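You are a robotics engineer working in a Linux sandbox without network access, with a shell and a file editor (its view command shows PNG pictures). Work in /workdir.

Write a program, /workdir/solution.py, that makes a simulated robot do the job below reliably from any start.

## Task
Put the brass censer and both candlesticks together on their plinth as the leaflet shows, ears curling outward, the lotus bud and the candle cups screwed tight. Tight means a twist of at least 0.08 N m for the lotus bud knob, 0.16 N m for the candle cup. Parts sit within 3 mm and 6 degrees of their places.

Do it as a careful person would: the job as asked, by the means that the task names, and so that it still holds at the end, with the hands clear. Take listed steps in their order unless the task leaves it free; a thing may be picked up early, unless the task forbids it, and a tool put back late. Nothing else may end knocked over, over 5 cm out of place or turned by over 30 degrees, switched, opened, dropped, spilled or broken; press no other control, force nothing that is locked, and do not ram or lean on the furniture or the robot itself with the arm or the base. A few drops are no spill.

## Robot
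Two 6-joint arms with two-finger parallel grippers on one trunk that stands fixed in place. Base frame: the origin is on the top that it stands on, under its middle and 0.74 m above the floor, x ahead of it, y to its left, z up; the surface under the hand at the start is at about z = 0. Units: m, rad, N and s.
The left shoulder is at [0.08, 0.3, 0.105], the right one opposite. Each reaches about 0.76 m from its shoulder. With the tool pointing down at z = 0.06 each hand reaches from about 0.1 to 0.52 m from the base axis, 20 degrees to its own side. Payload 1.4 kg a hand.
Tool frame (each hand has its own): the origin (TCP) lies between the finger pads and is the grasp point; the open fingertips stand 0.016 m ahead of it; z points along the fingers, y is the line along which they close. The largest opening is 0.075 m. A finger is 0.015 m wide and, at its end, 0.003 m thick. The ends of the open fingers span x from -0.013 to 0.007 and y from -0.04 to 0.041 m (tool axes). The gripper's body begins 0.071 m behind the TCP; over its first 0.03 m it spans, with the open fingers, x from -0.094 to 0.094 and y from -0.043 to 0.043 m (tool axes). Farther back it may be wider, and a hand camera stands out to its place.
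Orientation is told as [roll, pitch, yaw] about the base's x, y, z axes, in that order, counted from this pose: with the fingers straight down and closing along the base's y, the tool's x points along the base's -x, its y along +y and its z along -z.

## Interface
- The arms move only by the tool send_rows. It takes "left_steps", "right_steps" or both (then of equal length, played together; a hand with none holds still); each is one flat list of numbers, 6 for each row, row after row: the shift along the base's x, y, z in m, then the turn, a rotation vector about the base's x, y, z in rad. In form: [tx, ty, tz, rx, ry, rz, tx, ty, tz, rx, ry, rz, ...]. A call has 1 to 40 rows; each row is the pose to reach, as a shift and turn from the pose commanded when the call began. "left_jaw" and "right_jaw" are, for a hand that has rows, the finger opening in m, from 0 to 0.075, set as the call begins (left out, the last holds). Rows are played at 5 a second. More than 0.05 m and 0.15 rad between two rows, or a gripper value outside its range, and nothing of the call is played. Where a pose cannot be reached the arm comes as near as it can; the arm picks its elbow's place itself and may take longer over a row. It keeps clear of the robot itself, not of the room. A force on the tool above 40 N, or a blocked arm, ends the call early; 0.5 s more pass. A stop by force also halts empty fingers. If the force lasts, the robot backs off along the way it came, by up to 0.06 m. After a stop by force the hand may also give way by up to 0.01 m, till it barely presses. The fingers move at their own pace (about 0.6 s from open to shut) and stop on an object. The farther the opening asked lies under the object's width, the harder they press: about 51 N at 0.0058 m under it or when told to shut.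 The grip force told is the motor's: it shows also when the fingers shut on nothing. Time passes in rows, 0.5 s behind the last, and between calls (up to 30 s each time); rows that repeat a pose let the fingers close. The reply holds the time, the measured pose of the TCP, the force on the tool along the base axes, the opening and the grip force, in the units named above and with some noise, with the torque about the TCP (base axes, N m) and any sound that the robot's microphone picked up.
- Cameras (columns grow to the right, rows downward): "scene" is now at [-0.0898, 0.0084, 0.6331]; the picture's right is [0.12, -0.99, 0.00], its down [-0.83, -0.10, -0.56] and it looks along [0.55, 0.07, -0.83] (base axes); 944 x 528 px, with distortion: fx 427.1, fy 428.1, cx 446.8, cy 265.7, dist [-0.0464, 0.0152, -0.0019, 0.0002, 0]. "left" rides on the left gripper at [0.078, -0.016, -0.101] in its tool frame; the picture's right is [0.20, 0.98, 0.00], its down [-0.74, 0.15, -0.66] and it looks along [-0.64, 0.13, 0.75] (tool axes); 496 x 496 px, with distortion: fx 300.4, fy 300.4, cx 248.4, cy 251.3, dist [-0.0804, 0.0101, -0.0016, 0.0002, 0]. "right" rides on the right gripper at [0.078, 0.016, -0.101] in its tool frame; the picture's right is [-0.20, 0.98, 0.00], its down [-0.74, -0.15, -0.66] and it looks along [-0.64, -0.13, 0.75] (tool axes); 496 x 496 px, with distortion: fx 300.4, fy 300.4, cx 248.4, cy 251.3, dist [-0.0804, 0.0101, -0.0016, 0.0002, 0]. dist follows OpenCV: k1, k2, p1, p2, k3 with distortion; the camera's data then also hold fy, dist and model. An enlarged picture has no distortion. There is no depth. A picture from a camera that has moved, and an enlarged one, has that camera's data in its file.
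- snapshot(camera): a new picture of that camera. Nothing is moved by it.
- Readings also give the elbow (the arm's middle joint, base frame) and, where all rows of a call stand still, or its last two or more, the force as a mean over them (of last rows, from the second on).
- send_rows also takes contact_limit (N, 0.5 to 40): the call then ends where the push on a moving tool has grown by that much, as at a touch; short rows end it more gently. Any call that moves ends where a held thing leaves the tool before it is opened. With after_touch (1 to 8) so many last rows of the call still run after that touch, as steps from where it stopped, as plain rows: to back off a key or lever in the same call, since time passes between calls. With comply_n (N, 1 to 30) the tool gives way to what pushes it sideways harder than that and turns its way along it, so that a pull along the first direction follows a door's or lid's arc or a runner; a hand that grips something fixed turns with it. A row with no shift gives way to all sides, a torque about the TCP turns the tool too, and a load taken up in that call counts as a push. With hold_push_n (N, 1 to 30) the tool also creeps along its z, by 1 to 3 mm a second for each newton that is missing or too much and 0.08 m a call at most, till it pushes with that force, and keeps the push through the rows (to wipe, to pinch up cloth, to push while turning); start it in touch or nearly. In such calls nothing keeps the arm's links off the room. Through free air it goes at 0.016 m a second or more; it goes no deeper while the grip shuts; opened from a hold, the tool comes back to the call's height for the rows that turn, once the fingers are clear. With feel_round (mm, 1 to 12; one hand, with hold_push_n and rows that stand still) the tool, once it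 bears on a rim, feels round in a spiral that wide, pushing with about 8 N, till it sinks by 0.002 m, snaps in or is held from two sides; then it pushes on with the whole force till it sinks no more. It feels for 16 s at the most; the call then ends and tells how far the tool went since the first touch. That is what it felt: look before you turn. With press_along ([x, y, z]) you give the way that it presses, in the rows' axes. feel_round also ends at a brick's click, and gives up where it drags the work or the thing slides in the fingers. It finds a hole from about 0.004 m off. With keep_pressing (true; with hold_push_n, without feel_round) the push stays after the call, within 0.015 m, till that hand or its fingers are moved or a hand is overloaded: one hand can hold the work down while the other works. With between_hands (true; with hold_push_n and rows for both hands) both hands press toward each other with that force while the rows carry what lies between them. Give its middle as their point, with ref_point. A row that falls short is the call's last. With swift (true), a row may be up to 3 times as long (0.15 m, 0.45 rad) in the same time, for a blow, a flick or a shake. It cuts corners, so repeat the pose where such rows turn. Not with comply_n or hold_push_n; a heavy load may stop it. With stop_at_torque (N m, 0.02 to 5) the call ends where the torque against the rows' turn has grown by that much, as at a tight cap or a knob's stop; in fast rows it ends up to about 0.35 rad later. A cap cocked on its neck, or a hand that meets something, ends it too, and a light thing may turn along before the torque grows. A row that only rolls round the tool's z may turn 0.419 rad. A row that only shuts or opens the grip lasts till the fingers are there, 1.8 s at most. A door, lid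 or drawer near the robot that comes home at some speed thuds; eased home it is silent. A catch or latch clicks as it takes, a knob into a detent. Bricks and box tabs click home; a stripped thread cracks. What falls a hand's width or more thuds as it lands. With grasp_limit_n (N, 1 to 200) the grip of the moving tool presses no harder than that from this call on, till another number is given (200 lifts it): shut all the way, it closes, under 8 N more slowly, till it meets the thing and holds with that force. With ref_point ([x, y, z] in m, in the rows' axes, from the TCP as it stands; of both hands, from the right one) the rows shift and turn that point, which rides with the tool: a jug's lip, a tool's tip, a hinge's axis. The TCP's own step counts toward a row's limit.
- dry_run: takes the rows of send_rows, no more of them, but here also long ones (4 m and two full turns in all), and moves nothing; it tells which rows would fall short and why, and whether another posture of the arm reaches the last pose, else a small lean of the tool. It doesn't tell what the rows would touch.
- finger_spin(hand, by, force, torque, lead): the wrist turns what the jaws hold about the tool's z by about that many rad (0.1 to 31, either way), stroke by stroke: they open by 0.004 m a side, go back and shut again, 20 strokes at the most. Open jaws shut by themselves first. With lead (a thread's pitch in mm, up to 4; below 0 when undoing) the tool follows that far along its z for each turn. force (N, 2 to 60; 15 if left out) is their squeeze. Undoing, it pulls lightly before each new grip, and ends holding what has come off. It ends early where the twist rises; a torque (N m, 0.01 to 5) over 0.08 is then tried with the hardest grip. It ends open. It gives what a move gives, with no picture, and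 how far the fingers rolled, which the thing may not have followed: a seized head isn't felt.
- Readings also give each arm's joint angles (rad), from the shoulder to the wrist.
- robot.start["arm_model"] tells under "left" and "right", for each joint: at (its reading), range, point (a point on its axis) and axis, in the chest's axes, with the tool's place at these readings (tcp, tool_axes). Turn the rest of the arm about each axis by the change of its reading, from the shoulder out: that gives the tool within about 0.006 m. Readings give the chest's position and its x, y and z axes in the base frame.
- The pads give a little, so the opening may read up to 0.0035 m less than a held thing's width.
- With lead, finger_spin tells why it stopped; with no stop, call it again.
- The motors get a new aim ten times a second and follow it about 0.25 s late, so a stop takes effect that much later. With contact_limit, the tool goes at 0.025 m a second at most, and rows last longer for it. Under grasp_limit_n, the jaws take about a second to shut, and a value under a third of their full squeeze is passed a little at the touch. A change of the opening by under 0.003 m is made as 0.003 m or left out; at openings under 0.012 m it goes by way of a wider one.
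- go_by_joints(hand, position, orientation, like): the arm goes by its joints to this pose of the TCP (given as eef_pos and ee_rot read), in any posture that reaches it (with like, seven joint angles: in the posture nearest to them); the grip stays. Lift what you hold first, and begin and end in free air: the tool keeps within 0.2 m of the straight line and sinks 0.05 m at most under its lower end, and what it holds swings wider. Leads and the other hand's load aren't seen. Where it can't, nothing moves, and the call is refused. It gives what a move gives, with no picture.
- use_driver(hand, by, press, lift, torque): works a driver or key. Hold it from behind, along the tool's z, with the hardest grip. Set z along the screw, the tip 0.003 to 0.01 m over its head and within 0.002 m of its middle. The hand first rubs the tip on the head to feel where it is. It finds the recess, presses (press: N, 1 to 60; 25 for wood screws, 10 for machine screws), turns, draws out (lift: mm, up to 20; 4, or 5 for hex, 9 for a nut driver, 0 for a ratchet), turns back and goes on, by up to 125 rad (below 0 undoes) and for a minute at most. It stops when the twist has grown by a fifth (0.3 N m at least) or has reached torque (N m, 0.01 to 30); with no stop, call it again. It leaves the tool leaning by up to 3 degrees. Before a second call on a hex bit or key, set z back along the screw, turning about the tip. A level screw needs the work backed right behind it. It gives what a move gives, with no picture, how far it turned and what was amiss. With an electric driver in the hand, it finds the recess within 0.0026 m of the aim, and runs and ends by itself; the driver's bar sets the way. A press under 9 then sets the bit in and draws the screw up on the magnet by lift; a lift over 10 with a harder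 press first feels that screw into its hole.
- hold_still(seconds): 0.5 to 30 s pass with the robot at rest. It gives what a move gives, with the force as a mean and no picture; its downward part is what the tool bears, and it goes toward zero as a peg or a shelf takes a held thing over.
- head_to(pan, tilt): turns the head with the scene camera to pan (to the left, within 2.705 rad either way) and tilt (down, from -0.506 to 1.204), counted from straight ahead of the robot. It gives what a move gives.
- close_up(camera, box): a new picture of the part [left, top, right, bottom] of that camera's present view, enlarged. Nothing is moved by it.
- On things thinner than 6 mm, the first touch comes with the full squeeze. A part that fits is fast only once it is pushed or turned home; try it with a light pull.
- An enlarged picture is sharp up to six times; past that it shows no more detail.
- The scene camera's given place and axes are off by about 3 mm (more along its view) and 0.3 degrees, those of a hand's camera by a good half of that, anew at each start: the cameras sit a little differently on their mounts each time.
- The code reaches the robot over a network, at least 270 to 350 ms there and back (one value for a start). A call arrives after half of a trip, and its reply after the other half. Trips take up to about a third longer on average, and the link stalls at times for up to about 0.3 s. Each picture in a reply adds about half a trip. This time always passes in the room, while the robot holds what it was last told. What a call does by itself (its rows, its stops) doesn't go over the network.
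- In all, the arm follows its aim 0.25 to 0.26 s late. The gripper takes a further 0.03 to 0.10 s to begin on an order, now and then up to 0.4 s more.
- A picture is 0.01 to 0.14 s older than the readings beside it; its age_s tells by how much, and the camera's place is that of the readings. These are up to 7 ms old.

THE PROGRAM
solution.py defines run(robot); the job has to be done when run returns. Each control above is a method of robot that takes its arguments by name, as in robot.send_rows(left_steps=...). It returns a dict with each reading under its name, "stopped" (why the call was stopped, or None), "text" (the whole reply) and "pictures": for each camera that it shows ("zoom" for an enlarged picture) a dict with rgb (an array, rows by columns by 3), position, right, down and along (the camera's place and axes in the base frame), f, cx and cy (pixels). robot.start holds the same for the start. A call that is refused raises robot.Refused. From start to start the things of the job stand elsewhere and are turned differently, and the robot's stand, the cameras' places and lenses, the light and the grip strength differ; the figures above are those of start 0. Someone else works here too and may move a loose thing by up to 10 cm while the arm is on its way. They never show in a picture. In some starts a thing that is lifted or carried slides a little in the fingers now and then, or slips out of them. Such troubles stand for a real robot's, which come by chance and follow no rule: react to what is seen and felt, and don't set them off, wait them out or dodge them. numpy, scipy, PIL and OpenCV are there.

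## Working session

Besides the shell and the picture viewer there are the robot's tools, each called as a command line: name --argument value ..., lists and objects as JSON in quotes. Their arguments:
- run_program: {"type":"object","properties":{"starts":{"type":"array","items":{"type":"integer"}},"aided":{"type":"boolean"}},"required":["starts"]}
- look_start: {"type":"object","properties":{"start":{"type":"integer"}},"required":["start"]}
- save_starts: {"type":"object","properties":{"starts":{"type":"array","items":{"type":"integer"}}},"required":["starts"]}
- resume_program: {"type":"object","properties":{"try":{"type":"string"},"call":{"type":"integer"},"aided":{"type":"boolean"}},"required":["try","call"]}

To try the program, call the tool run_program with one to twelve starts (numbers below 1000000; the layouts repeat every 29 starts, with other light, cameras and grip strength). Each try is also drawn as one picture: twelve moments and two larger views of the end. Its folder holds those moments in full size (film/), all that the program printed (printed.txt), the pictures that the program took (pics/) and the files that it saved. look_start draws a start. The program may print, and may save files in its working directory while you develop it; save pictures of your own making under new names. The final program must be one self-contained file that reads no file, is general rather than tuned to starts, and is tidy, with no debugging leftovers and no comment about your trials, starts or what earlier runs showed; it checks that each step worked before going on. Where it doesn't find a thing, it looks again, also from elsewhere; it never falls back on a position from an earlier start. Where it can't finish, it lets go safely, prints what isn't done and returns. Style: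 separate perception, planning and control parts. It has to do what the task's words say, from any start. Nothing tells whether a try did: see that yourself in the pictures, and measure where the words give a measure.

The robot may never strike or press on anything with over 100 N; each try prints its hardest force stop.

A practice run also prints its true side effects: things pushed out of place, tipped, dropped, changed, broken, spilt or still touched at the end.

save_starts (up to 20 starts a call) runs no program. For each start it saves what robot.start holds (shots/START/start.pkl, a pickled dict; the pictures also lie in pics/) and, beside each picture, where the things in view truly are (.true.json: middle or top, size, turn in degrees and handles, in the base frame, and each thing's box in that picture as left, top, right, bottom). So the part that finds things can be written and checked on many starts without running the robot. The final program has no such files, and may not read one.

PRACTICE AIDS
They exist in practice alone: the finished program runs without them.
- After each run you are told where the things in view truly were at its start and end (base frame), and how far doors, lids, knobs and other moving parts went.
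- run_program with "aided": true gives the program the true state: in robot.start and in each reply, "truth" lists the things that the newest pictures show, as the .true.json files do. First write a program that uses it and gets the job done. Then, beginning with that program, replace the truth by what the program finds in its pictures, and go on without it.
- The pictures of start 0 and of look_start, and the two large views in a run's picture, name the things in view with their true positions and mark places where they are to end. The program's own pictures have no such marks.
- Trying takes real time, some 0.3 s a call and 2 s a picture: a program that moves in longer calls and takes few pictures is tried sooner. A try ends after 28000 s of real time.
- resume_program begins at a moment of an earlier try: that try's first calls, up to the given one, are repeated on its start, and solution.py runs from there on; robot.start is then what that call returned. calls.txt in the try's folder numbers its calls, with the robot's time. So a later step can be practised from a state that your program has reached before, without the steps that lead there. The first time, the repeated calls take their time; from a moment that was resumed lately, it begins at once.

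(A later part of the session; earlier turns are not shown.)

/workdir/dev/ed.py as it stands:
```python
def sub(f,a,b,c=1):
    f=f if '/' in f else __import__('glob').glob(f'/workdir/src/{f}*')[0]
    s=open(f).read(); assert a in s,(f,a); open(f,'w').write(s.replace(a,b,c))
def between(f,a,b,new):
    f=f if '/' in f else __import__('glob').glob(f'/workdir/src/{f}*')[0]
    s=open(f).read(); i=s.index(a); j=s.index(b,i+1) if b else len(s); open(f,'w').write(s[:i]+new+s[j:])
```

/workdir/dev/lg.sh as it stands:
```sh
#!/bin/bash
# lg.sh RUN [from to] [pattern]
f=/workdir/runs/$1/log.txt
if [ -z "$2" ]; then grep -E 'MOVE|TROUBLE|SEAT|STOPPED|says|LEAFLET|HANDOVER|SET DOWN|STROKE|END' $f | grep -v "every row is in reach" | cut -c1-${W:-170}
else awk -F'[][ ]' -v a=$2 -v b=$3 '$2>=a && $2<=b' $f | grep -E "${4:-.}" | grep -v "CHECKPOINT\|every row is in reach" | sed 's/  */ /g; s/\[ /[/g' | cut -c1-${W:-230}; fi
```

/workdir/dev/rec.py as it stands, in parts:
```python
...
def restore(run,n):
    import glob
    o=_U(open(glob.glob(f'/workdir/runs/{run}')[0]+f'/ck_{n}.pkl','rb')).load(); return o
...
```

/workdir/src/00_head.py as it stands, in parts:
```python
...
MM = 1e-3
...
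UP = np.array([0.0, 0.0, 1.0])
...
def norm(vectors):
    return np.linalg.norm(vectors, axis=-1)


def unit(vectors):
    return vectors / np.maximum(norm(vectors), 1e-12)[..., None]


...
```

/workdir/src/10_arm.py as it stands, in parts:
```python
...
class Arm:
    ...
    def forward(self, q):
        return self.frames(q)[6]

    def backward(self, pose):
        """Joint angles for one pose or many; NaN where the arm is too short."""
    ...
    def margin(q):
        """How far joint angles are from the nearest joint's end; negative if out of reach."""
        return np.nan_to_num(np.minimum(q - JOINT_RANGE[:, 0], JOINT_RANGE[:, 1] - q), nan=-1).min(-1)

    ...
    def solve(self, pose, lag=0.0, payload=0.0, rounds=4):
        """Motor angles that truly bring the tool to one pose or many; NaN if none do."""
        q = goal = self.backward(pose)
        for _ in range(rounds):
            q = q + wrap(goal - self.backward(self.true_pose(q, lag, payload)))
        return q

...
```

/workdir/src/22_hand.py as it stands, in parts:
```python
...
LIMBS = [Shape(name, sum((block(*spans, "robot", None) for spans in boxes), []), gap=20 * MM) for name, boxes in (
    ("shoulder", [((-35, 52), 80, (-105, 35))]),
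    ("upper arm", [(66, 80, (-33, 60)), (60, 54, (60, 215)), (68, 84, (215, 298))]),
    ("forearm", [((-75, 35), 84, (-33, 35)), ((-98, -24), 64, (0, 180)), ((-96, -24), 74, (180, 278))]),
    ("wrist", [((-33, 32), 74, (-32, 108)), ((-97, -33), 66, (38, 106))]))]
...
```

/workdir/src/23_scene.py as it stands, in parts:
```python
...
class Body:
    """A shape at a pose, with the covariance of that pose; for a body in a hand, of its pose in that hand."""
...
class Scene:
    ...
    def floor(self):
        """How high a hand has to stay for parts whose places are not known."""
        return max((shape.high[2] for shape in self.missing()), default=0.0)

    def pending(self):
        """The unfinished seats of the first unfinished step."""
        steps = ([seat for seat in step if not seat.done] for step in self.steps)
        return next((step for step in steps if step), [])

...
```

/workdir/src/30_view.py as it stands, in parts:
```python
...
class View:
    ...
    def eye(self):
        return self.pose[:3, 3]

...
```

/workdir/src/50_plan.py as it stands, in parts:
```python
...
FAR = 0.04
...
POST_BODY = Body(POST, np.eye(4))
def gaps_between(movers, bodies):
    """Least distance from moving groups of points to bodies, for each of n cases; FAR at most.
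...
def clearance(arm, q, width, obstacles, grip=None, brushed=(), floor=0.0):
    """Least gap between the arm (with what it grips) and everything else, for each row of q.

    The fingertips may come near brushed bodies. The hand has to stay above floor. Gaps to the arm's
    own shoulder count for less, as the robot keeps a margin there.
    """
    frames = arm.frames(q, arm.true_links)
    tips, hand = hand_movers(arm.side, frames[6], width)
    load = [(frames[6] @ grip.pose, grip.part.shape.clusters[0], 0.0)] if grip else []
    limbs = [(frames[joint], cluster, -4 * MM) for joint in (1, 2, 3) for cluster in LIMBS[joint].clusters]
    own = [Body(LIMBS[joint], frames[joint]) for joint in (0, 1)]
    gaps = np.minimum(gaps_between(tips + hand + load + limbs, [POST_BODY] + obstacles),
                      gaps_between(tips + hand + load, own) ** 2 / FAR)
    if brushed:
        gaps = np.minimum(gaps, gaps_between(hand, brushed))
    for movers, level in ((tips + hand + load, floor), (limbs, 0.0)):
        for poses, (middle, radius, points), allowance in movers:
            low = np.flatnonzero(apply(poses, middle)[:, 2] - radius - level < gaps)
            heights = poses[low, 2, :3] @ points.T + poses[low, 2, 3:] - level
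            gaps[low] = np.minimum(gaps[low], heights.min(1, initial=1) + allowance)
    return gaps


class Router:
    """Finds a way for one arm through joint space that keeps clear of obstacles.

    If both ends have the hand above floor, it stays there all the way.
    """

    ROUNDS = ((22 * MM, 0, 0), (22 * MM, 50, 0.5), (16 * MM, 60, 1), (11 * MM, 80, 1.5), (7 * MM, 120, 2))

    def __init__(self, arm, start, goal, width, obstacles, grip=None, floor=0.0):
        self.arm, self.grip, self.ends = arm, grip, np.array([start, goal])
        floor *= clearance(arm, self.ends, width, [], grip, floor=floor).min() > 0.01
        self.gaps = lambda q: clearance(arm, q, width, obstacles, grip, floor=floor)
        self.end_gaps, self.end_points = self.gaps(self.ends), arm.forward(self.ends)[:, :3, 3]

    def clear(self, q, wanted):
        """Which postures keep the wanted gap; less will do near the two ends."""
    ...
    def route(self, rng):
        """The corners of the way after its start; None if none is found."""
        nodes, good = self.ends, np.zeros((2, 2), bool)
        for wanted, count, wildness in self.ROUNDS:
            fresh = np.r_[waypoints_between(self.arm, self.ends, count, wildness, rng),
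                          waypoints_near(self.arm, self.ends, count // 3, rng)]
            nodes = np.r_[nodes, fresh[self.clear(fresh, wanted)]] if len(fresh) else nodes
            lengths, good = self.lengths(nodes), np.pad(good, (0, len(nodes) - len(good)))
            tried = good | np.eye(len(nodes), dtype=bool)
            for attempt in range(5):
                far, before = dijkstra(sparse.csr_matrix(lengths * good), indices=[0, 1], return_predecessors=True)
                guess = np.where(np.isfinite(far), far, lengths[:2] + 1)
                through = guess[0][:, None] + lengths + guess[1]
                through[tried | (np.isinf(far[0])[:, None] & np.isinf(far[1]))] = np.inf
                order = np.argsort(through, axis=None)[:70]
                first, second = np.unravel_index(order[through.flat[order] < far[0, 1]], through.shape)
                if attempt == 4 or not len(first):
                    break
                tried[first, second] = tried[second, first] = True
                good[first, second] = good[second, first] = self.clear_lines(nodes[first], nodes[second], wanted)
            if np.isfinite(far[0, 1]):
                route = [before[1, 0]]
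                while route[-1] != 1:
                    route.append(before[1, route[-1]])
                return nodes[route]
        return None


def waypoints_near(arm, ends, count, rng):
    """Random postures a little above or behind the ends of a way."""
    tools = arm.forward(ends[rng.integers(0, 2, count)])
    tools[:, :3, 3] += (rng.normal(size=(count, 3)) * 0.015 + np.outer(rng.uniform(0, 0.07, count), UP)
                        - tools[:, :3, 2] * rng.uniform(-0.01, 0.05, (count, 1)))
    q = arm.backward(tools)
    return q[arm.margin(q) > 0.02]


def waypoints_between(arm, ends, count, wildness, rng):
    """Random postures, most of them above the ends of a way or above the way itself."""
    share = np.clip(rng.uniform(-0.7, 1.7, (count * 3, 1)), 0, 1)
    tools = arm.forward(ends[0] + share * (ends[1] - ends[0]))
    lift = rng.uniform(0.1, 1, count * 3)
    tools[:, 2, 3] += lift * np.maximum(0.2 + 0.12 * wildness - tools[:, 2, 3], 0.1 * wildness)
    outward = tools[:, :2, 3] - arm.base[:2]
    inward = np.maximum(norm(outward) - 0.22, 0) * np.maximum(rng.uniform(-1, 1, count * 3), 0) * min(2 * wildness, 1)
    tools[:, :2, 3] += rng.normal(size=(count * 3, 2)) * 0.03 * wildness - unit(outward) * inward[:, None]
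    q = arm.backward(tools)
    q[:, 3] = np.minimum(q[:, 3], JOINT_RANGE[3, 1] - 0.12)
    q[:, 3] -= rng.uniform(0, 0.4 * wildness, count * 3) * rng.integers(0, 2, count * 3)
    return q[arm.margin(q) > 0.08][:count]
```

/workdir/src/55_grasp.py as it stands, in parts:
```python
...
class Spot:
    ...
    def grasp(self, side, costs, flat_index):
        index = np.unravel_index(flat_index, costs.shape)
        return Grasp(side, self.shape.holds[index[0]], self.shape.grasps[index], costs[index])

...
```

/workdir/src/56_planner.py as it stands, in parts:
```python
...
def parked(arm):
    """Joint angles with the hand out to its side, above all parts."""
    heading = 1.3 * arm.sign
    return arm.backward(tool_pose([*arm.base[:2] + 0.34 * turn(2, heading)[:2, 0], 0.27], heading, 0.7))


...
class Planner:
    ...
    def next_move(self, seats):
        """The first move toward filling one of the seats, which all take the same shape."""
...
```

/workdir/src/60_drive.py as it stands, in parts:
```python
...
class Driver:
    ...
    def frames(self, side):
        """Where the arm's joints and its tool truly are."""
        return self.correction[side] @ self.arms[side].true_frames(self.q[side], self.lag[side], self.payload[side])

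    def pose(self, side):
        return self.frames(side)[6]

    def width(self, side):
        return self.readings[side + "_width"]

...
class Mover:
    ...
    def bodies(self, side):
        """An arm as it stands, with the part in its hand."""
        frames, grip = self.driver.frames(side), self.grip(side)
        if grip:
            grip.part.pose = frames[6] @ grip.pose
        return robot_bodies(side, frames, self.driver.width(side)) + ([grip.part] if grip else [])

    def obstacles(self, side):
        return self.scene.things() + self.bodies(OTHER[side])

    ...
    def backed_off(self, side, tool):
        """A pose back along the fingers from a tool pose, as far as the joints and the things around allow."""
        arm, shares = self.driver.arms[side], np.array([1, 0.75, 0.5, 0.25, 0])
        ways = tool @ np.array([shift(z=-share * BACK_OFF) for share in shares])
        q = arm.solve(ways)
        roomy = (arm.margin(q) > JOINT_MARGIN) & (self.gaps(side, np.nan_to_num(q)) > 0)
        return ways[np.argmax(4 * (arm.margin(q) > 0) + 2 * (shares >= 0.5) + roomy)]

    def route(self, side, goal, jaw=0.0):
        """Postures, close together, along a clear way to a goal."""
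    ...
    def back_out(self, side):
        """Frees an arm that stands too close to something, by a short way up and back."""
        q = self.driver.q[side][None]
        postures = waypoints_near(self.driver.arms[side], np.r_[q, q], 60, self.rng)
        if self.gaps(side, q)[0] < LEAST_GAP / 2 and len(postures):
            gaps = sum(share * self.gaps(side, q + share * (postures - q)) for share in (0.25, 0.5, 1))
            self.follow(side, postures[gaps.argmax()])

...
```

View /tmp/m.png

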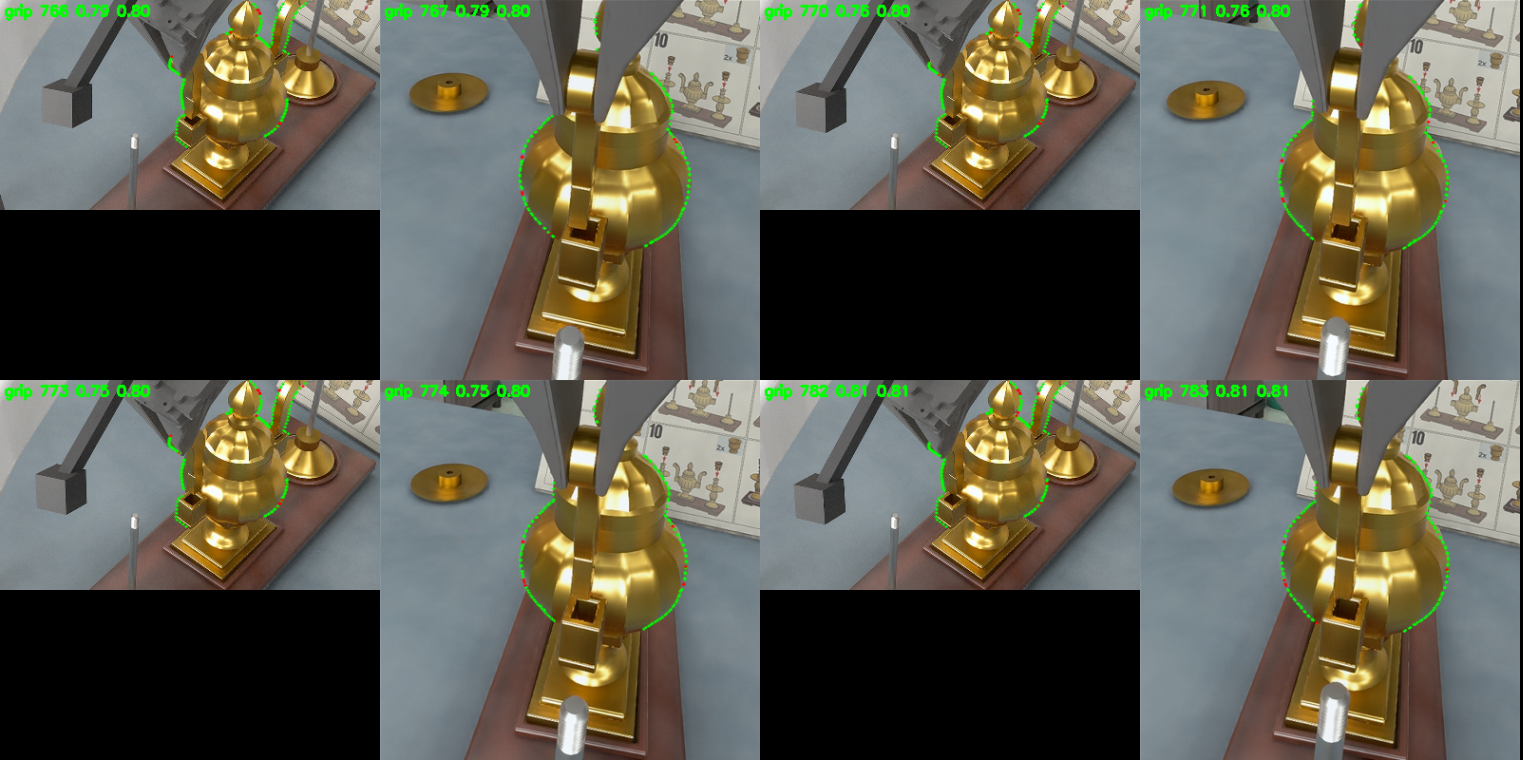

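```bash
cd /workdir && cat > /tmp/a7.py <<'EOF'
exec(open('/workdir/dev/plan_ck.py').read().split("if __name__")[0])
def why(job,side,q,width):
    arm=job.driver.arms[side]; O=job.mover.obstacles(side); base=clearance(arm,q[None],width,[])[0]
    return f'self {base/MM:.0f}',[(b.shape.name,round(g/MM)) for b in O if (g:=clearance(arm,q[None],width,[b])[0])<min(base,0.02)]
for run,n,side in (('022_start1',225,'right'),('022_start13',307,'left')):
    job=restore(run,n); d=job.driver; arm=d.arms[side]; m=job.planner.next_move(job.scene.pending())
    goal=arm.solve(job.mover.backed_off(side,m.part.pose@m.grasp.pose))
    print(run,m.grasp.side,'q',d.q[side],d.pose(side)[:3,3],d.width(side),why(job,side,d.q[side],d.width(side)))
    print('  goal',goal,why(job,side,goal,max(d.width(side),m.grasp.hold.opening)),why(job,side,goal,m.grasp.hold.opening),job.scene.floor())
    for g,name in((goal,'goal'),(parked(arm),'park')):
      for w in (max(d.width(side),m.grasp.hold.opening),m.grasp.hold.opening):
        t0=time.time(); print('  ',name,w,[None if (r:=Router(arm,d.q[side],g,w,job.mover.obstacles(side)).route(np.random.default_rng(s))) is None else len(r) for s in range(3)],round(time.time()-t0,1))
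EOF
python3 /tmp/a7.py; W=330 dev/lg.sh 022_start13 352 352 says
```

```text
022_start1 right q [ 0.5087 -0.1938  1.7726  1.2406  1.3971 -0.5258] [ 0.2729 -0.17    0.1853] 0.0739 ('self 40', [])
  goal [-0.9844 -1.0739  2.6668  1.0574  1.4977 -0.2363] ('self 20', []) ('self 20', []) 0.0
   goal 0.075 [None, None, None] 2.8
   goal 0.075 [None, None, None] 2.8
   park 0.075 [1, 1, 1] 0.0
   park 0.075 [1, 1, 1] 0.0
022_start13 left q [-1.303  -0.0955  1.4412  1.1009  1.5642 -0.0116] [0.1522 0.6265 0.2663] 0.0734 ('self 40', [])
  goal [ 1.4219  0.5942  1.7517 -0.2327  1.759   0.781 ] ('self 16', [('palm', -4), ('shoulder', -11), ('upper arm', 1)]) ('self 16', [('palm', -4), ('shoulder', 1), ('upper arm', 1)]) 0.0
   goal 0.0734 [None, None, None] 6.8
   goal 0.042 [None, None, None] 6.7
   park 0.0734 [1, 1, 1] 0.0
   park 0.042 [1, 1, 1] 0.0
[352 508s] send_rows says None ["left hand out of reach, approached as far as the arm can: row 5 (row 5: the arm would meet the robot's body; short by 0.003 m and 0.0 rad)"]
```

```bash
cd /workdir && cat > /tmp/a8.py <<'EOF'
exec(open('/tmp/a7.py').read().split("for run,n")[0])
job=restore('022_start1',225); side='right'; d=job.driver; arm=d.arms[side]; m=job.planner.next_move(job.scene.pending())
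goal=arm.solve(job.mover.backed_off(side,m.part.pose@m.grasp.pose))
for a in (d.q[side],parked(arm)):
  print([ (round(s,1),)+why(job,side,goal+s*(a-goal),0.075) for s in np.linspace(0,0.6,7)])
for j in range(6):
    print(j,[round(clearance(arm,(goal+np.eye(6)[j]*s)[None],0.075,job.mover.obstacles(side))[0]/MM) for s in (-0.4,-0.2,-0.1,0.1,0.2,0.4)])
print([None if (r:=Router(arm,parked(arm),goal,0.075,job.mover.obstacles(side)).route(np.random.default_rng(s))) is None else len(r) for s in range(3)])
print(arm.forward(goal)[:3,3],arm.forward(goal)[:3,2])
EOF
python3 /tmp/a8.py | sed 's/np.float64//g'
```

```text
[((0.0), 'self 20', []), ((0.1), 'self 17', []), ((0.2), 'self 1', []), ((0.3), 'self 0', []), ((0.4), 'self 3', []), ((0.5), 'self 12', []), ((0.6), 'self 40', [])]
[((0.0), 'self 20', []), ((0.1), 'self 10', []), ((0.2), 'self 0', []), ((0.3), 'self 8', []), ((0.4), 'self 25', []), ((0.5), 'self 40', []), ((0.6), 'self 40', [])]
0 [0, 4, 12, 21, 13, 10]
1 [-4, 4, 12, 23, 20, 10]
2 [10, 0, 17, 1, -18, -71]
3 [3, 20, 20, 0, 0, 3]
4 [19, 8, 18, 18, 11, 20]
5 [0, 0, 0, 20, 18, 0]
[None, None, None]
[ 0.1224 -0.3905  0.0533] [ 0.3212 -0.3515 -0.8794]
```

```bash
cd /workdir && cat > /tmp/e3.py <<'EOF'
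exec(open('/workdir/dev/ed.py').read())
sub('50','''    ROUNDS = ((22 * MM, 0, 0), (22 * MM, 50, 0.5), (16 * MM, 60, 1), (11 * MM, 80, 1.5), (7 * MM, 120, 2))
''','''    ROUNDS = ((22 * MM, 0, 0), (22 * MM, 50, 0.5), (16 * MM, 60, 1), (13 * MM, 60, 1), (10 * MM, 80, 1.5), (7 * MM, 120, 2))
''')
sub('50','''        nodes, good = self.ends, np.zeros((2, 2), bool)
''','''        nodes, good, hemmed_in = self.ends, np.zeros((2, 2), bool), self.ends
''')
sub('50','''                          waypoints_near(self.arm, self.ends, count // 3, rng)]
''','''                          waypoints_near(self.arm, self.ends, count // 3, rng),
                          waypoints_near(self.arm, hemmed_in, int(count * (wildness > 0.5)), rng, wildness)]
''')
sub('50','''                return nodes[route]
''','''                return nodes[route]
            hemmed_in = nodes[min(np.isfinite(far), key=np.sum)]
''')
between('50','def waypoints_near','def waypoints_between','''def waypoints_near(arm, postures, count, rng, wildness=0.0):
    """Random postures a little above or behind given ones; the wilder, the more they unfold and vary."""
    tools = arm.forward(postures[rng.integers(0, len(postures), count)])
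    tools[:, :3, 3] += (rng.normal(size=(count, 3)) * 0.015 + np.outer(rng.uniform(0, 0.07, count), UP)
                        - tools[:, :3, 2] * rng.uniform(-0.01, 0.05, (count, 1)))
    outward = tools[:, :2, 3] - arm.base[:2]
    tools[:, :2, 3] += unit(outward) * (0.3 - norm(outward))[:, None] * rng.uniform(0, 0.4 * wildness, (count, 1))
    q = arm.backward(tools) + rng.normal(size=(count, 6)) * rng.uniform(0, 0.1 * wildness, (count, 1))
    return q[arm.margin(q) > 0.02]


''')
sub('60','waypoints_near(self.driver.arms[side], np.r_[q, q], 60, self.rng)','waypoints_near(self.driver.arms[side], q, 60, self.rng)')
sub('50','''    The fingertips may come near brushed bodies. The hand has to stay above floor. Gaps to the arm's
    own shoulder count for less, as the robot keeps a margin there.
''','''    The fingertips may come near brushed bodies. The hand has to stay above floor. Gaps to the
    shoulders and upper arms count for less, as the robot keeps a margin there.
''')
between('50','''    own = [Body(LIMBS[joint]''','    if brushed:','''    stout = [body for body in obstacles if body.shape in LIMBS[:2]]
    gaps = np.minimum(gaps_between(tips + hand + load + limbs, [POST_BODY] + [b for b in obstacles if b not in stout]),
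                      gaps_between(tips + hand + load, stout + [Body(LIMBS[j], frames[j]) for j in (0, 1)]) ** 2 / FAR)
    gaps = np.minimum(gaps, gaps_between(limbs, stout))
''')
EOF
python3 /tmp/e3.py; python3 /tmp/a7.py | cut -c1-200
```

```text
022_start1 right q [ 0.5087 -0.1938  1.7726  1.2406  1.3971 -0.5258] [ 0.2729 -0.17    0.1853] 0.0739 ('self 40', [])
  goal [-0.9844 -1.0739  2.6668  1.0574  1.4977 -0.2363] ('self 20', []) ('self 20', []) 0.0
   goal 0.075 [None, None, None] 2.9
   goal 0.075 [None, None, None] 2.9
   park 0.075 [1, 1, 1] 0.0
   park 0.075 [1, 1, 1] 0.0
022_start13 left q [-1.303  -0.0955  1.4412  1.1009  1.5642 -0.0116] [0.1522 0.6265 0.2663] 0.0734 ('self 40', [])
  goal [ 1.3769  0.6175  1.6197 -0.0331  1.6291  0.7665] ('self 20', [('palm', -4), ('shoulder', 2), ('upper arm', 0)]) ('self 26', [('palm', -4), ('shoulder', 0), ('upper arm', 0)]) 0.0
   goal 0.0734 [None, None, None] 8.5
   goal 0.042 [None, None, None] 8.4
   park 0.0734 [1, 1, 1] 0.0
   park 0.042 [1, 1, 1] 0.0
```

```bash
cd /workdir && ls && ls dev src && wc -l src/*.py && cat dev/mk.sh && cat dev/ed.py && cat dev/few.py && cat dev/rec.py
```

```text
__pycache__
cache
dev
pics
runs
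shots
solution.py
src
start0
dev:
an.py
an2.py
ba.py
cal_test.py
carve.py
carve_show.py
e1.py
ed.py
few.py
fit_test.py
kin.py
lg.sh
lib.py
mk.sh
mont.py
off.py
ofl.py
plan_ck.py
plan_test.py
r1.py
rec.py
refine.py
s1.py
s2.py
s3.py
selfc.py
servo.py
sl.sh
sv.py
t1.py
t2.py
t3.py
t4.py
t5.py
tour.py

src:
00_head.py
10_arm.py
20_shapes.py
21_parts.py
22_hand.py
23_scene.py
30_view.py
35_fit.py
40_find.py
50_plan.py
55_grasp.py
56_planner.py
60_drive.py
70_look.py
75_hands.py
80_job.py
   125 src/00_head.py
   145 src/10_arm.py
   171 src/20_shapes.py
    63 src/21_parts.py
    55 src/22_hand.py
   157 src/23_scene.py
   286 src/30_view.py
   256 src/35_fit.py
   180 src/40_find.py
   156 src/50_plan.py
   226 src/55_grasp.py
   170 src/56_planner.py
   307 src/60_drive.py
   327 src/70_look.py
   281 src/75_hands.py
   123 src/80_job.py
  3028 total
#!/bin/bash
cd /workdir; cat src/[0-8]*.py dev/rec.py "$@" > solution.py; python3 -m py_compile solution.py; date
def sub(f,a,b,c=1):
    f=f if '/' in f else __import__('glob').glob(f'/workdir/src/{f}*')[0]
    s=open(f).read(); assert a in s,(f,a); open(f,'w').write(s.replace(a,b,c))
def between(f,a,b,new):
    f=f if '/' in f else __import__('glob').glob(f'/workdir/src/{f}*')[0]
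    s=open(f).read(); i=s.index(a); j=s.index(b,i+1) if b else len(s); open(f,'w').write(s[:i]+new+s[j:])
Job.TRIES_FOR_A_STEP=9
import pickle, time, traceback
np.set_printoptions(precision=4,suppress=True,linewidth=200)
_LOG=open('log.txt','w')
_REC=None
def log(*a): print(f'[{_REC.n if _REC else 0} {_REC.clock if _REC else 0:.0f}s]',*a,file=_LOG,flush=True)
class Recorder:
    def __init__(s,robot):
        global _REC; _REC=s
        s._r=robot; s.start=robot.start; s.Refused=robot.Refused; s.n=0; s.f=open('rec.pkl','wb'); s.truth=robot.start.get('truth'); s.clock=0
    def __getattr__(s,name):
        def f(**k):
            r=getattr(s._r,name)(**k); s.n+=1; s.clock=r.get('clock',s.clock)
            if r.get('truth'): s.truth=r['truth']
            pickle.dump(dict(n=s.n,name=name,args=k,reply={a:b for a,b in r.items() if a!='pictures'},npic=len(r['pictures'])),s.f); s.f.flush()
            extra=[l for l in r['text'].split('\n') if not l.startswith(('left_','right_','chest','clock','head pan','truth')) and 'joints allow' not in l]
            if r['stopped'] or (extra and name not in('snapshot','close_up')): log(name,'STOPPED' if r['stopped'] else 'says',r['stopped'],extra)
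            return r
        return f
_VF=open('views.pkl','wb')
def keep(tag,view,**k):
    pickle.dump(dict(tag=tag,n=getattr(view,'n',_REC.n),camera=view.camera,pose=view.pose,q=view.q,lag=view.lag,**k),_VF); _VF.flush()
import io
_SHAPES=lambda:{s.name:s for s in list(PARTS)+[PLINTH,EAR_POST,POST]}
class _P(pickle.Pickler):
    def persistent_id(s,o):
        if isinstance(o,Shape) and o.name in _SHAPES(): return ('shape',o.name)
        if isinstance(o,Recorder): return ('robot',)
        if isinstance(o,Hold):
            for sh in PARTS:
                if o in sh.holds: return ('hold',sh.name,sh.holds.index(o))
        if isinstance(o,View): return ('none',)
        if isinstance(o,np.ndarray) and o.ndim==3 and o.dtype==np.uint8: return ('img',o.shape)
class _U(pickle.Unpickler):
    def find_class(s,m,n): return globals()[n] if m=='solution_x' else super().find_class(m,n)
    def persistent_load(s,p): return _SHAPES()[p[1]] if p[0]=='shape' else _SHAPES()[p[1]].holds[p[2]] if p[0]=='hold' else _REC if p[0]=='robot' else np.zeros(p[1],np.uint8) if p[0]=='img' else None
def checkpoint(o,tag=''):
    import sys,types
    m=sys.modules.setdefault('solution_x',types.ModuleType('solution_x'))
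    for k,c in list(globals().items()):
        if isinstance(c,type) and c.__module__==__name__ or isinstance(c,type) and c.__module__=='solution_x': c.__module__='solution_x'; setattr(m,k,c)
    log('CHECKPOINT',_REC.n,tag); f=open(f'ck_{_REC.n}.pkl','wb'); _P(f).dump(o); f.close()
def restore(run,n):
    import glob
    o=_U(open(glob.glob(f'/workdir/runs/{run}')[0]+f'/ck_{n}.pkl','rb')).load(); return o
def mm(step): return (np.array(step)/np.repeat([MM,DEG],3)).round(1)

_view_of=Driver.view_of
def _vo(s,picture,camera):
    v=_view_of(s,picture,camera); v.n=_REC.n; return v
Driver.view_of=_vo
def truth_error(b):
    c=[np.array(t['centre']) for t in _REC.truth or [] if b.shape.name in t['name']]
    if not c: return ''
    e=min((b.middle-p for p in c),key=norm)
    return f'ERR{(e/MM).round(1)}' if norm(e)<0.03 else ''
def log_fit(L,tag,bodies,views,fitted,prior,without,reach):
    d=L.driver; found=fit_bodies.found
    pri=[(([(p.corners,p.look,p.give,p.round) for p in n.pieces] if not isinstance(n,str) else n),p,c) for n,p,c in prior]
    pickle.dump(dict(tag='fit',what=tag,n=_REC.n,views=[(v.n,v.camera,v.pose) for v in views],doubts=[v.doubt for v in views],hands=[b.hand for b in bodies],prior=pri,post=[b.pose for b in bodies],support=[b.support for b in bodies],reach=reach,
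        others=[(b.shape.name,b.pose) for b in L.blockers([*bodies,*without]) if b.shape.look!='robot'],frames={s:d.frames(s) for s in SIDES},widths={s:d.width(s) for s in SIDES},gains=d.rig.gains),_VF); _VF.flush()
    def S(a): return np.array2string(a,separator=' ',max_line_width=200).replace('  ',' ').replace('  ',' ')
    log('  ',tag,' | '.join(f"{b.shape.name[-5:]} {S(mm(difference(b.pose,p[1])))} {b.support:.2f} "+','.join(f'{len(found[k][0])}:{found[k][1].mean():.2f}' for k in found if k[1]==i)+' '+truth_error(b) for i,(b,p) in enumerate(zip(bodies,prior))),
        *[f'cam{S(mm(difference(w.pose,v.pose))[:3])}' for v,w in zip(views,fitted) if v.camera!='scene'])
def after_survey(job):
    sc=job.scene; checkpoint(job,'survey')
    L=[b for b in sc.fixtures if b.shape.name=='leaflet']
    log('LEAFLET',[(b.pose[:3,3].round(3),round(yaw_of(b.pose)/DEG),b.shape.low.round(3),b.shape.high.round(3)) for b in L],'MISSING',[s.name for s in sc.missing()])
    if L and _REC.truth:
        P=apply(L[0].pose,L[0].shape.corners); job.lookout.face(P.mean(0),200); keep('leaflet',job.driver.close_up('scene',P,0.0))
```

```bash
cd /workdir && cat src/80_job.py
```

```text
# =============================================================================
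# The job
# =============================================================================

class Job:
    """Works through the leaflet's steps, always from what the scene is seen to be."""

    TRIES_FOR_A_STEP = 24
    TRIES_WITH_A_GRIP = 7

    def __init__(self, robot):
        rng = np.random.default_rng(0)
        self.driver, self.scene = Driver(robot), Scene()
        self.mover = Mover(self.driver, self.scene, rng)
        self.lookout = Lookout(self.driver, self.scene, self.mover, rng)
        self.planner = Planner(self.driver.arms, self.scene, rng)
        self.hands = Hands(self.driver, self.scene, self.mover, self.lookout, self.planner)
        self.move, self.sought = None, []

    def assemble(self):
        tries, troubles = collections.Counter(), 0
        while seats := self.scene.pending() or self.final_check():
            tries[seats[0].shape] += 1
            try:
                if troubles:
                    self.recover(troubles)
                self.advance(seats)
                troubles = 0
            except (Trouble, np.linalg.LinAlgError) as trouble:
                log("TROUBLE", trouble)  #D
                troubles += 1
                if tries[seats[0].shape] > self.TRIES_FOR_A_STEP:
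                    raise Trouble(str(trouble)) from trouble
            if tries[seats[0].shape] > 2 * self.TRIES_FOR_A_STEP:
                raise Trouble(f"the {seats[0].shape.name} cannot be brought to its seat")
            checkpoint(self)  #D

    def advance(self, seats):
        """Does the next piece of work toward finishing the seats of one step."""
        if self.scene.grip:
            return self.deliver(self.scene.grip, self.move)
        missing = self.scene.missing()
        if missing and (missing != self.sought or seats[0].shape in missing):
            self.lookout.search()
            self.sought = self.scene.missing()
            if self.scene.pending() != seats:
                return None
        for seat in seats:
            if seat.part:
                return self.hands.tighten(seat)
        self.move = self.planner.next_move(seats)
        log("MOVE", self.move.part.shape.name, self.move.part.pose[:3, 3].round(3), self.move.grasp.side, self.move.part.shape.holds.index(self.move.grasp.hold), round(np.arccos(-self.move.grasp.pose[2, 2]) / DEG), round(self.move.grasp.cost, 1), self.move.seat and (bool(self.move.seat.base), self.move.seat.pose[:3, 3].round(3)))  #D
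        return self.hands.take(self.move)

    def deliver(self, grip, move):
        """Brings the gripped part to its seat, by way of the other hand if need be; else sets it down."""
        move.tries += 1
        arm, seat = self.driver.arms[grip.side], move.seat
        if seat and (seat.base is None or seat.base.part) and move.tries <= self.TRIES_WITH_A_GRIP:
            if spin := self.planner.target(seat).spin_for(arm, grip):
                return self.hands.put(seat, *spin)
            if handover := self.planner.handover(grip, seat):
                log("HANDOVER", round(handover.cost, 1), grip.part.shape.holds.index(handover.taking.hold), handover.tool[:3, 3].round(3))  #D
                return self.hands.hand_over(handover)
        return self.set_down(grip)

    def set_down(self, grip):
        seat = self.planner.place_to_rest(grip)
        log("SET DOWN", seat.pose[:3, 3].round(3))  #D
        self.hands.put(seat, *self.planner.target(seat).spin_for(self.driver.arms[grip.side], grip))

    def recover(self, troubles):
        """Gets the hands clear after trouble; if it lasts, looks at everything anew."""
        self.hands.get_clear()
        if troubles > 1:
            if not self.scene.grip:
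                for side in SIDES:
                    self.mover.rise(side)
                    self.mover.park(side)
            self.lookout.check_plinth()
            for direction in self.lookout.HEAD_SEARCH:
                self.lookout.scan(self.driver.turn_head(*direction))

    def final_check(self):
        """Parks the arms and looks the set over. Returns the seats that need more work."""
        with contextlib.suppress(Trouble):
            self.hands.get_clear()
            for side in SIDES:
                self.mover.park(side)
            self.lookout.scan(self.lookout.face(self.scene.plinth.part.middle, 150) or self.driver.snapshot("scene"))
        return self.scene.pending()

    def let_go(self):
        """Leaves whatever is held on the table, and parks the arms."""
        with contextlib.suppress(Trouble):
            self.hands.get_clear()
        for _ in range(3):
            with contextlib.suppress(Trouble):
                if self.scene.grip:
                    self.set_down(self.scene.grip)
        for side in SIDES:
            with contextlib.suppress(Trouble):
                self.hands.get_clear()
                self.mover.park(side)

    def undone(self):
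        return [f"{seat.shape.name} not {'tight' if seat.part else 'in place'}" for seat in self.scene.seats if not seat.done]


def run(robot):
    robot = Recorder(robot)  #D
    job = Job(robot)
    try:
        job.lookout.survey()
        after_survey(job)  #D
        job.assemble()
        print("The censer and both candlesticks are assembled on the plinth.")
    except Trouble as trouble:
        job.let_go()
        print(f"Stopped: {trouble}. Not done: {', '.join(job.undone())}.")
    log("END", job.undone(), "cpu", time.process_time())  #D
```

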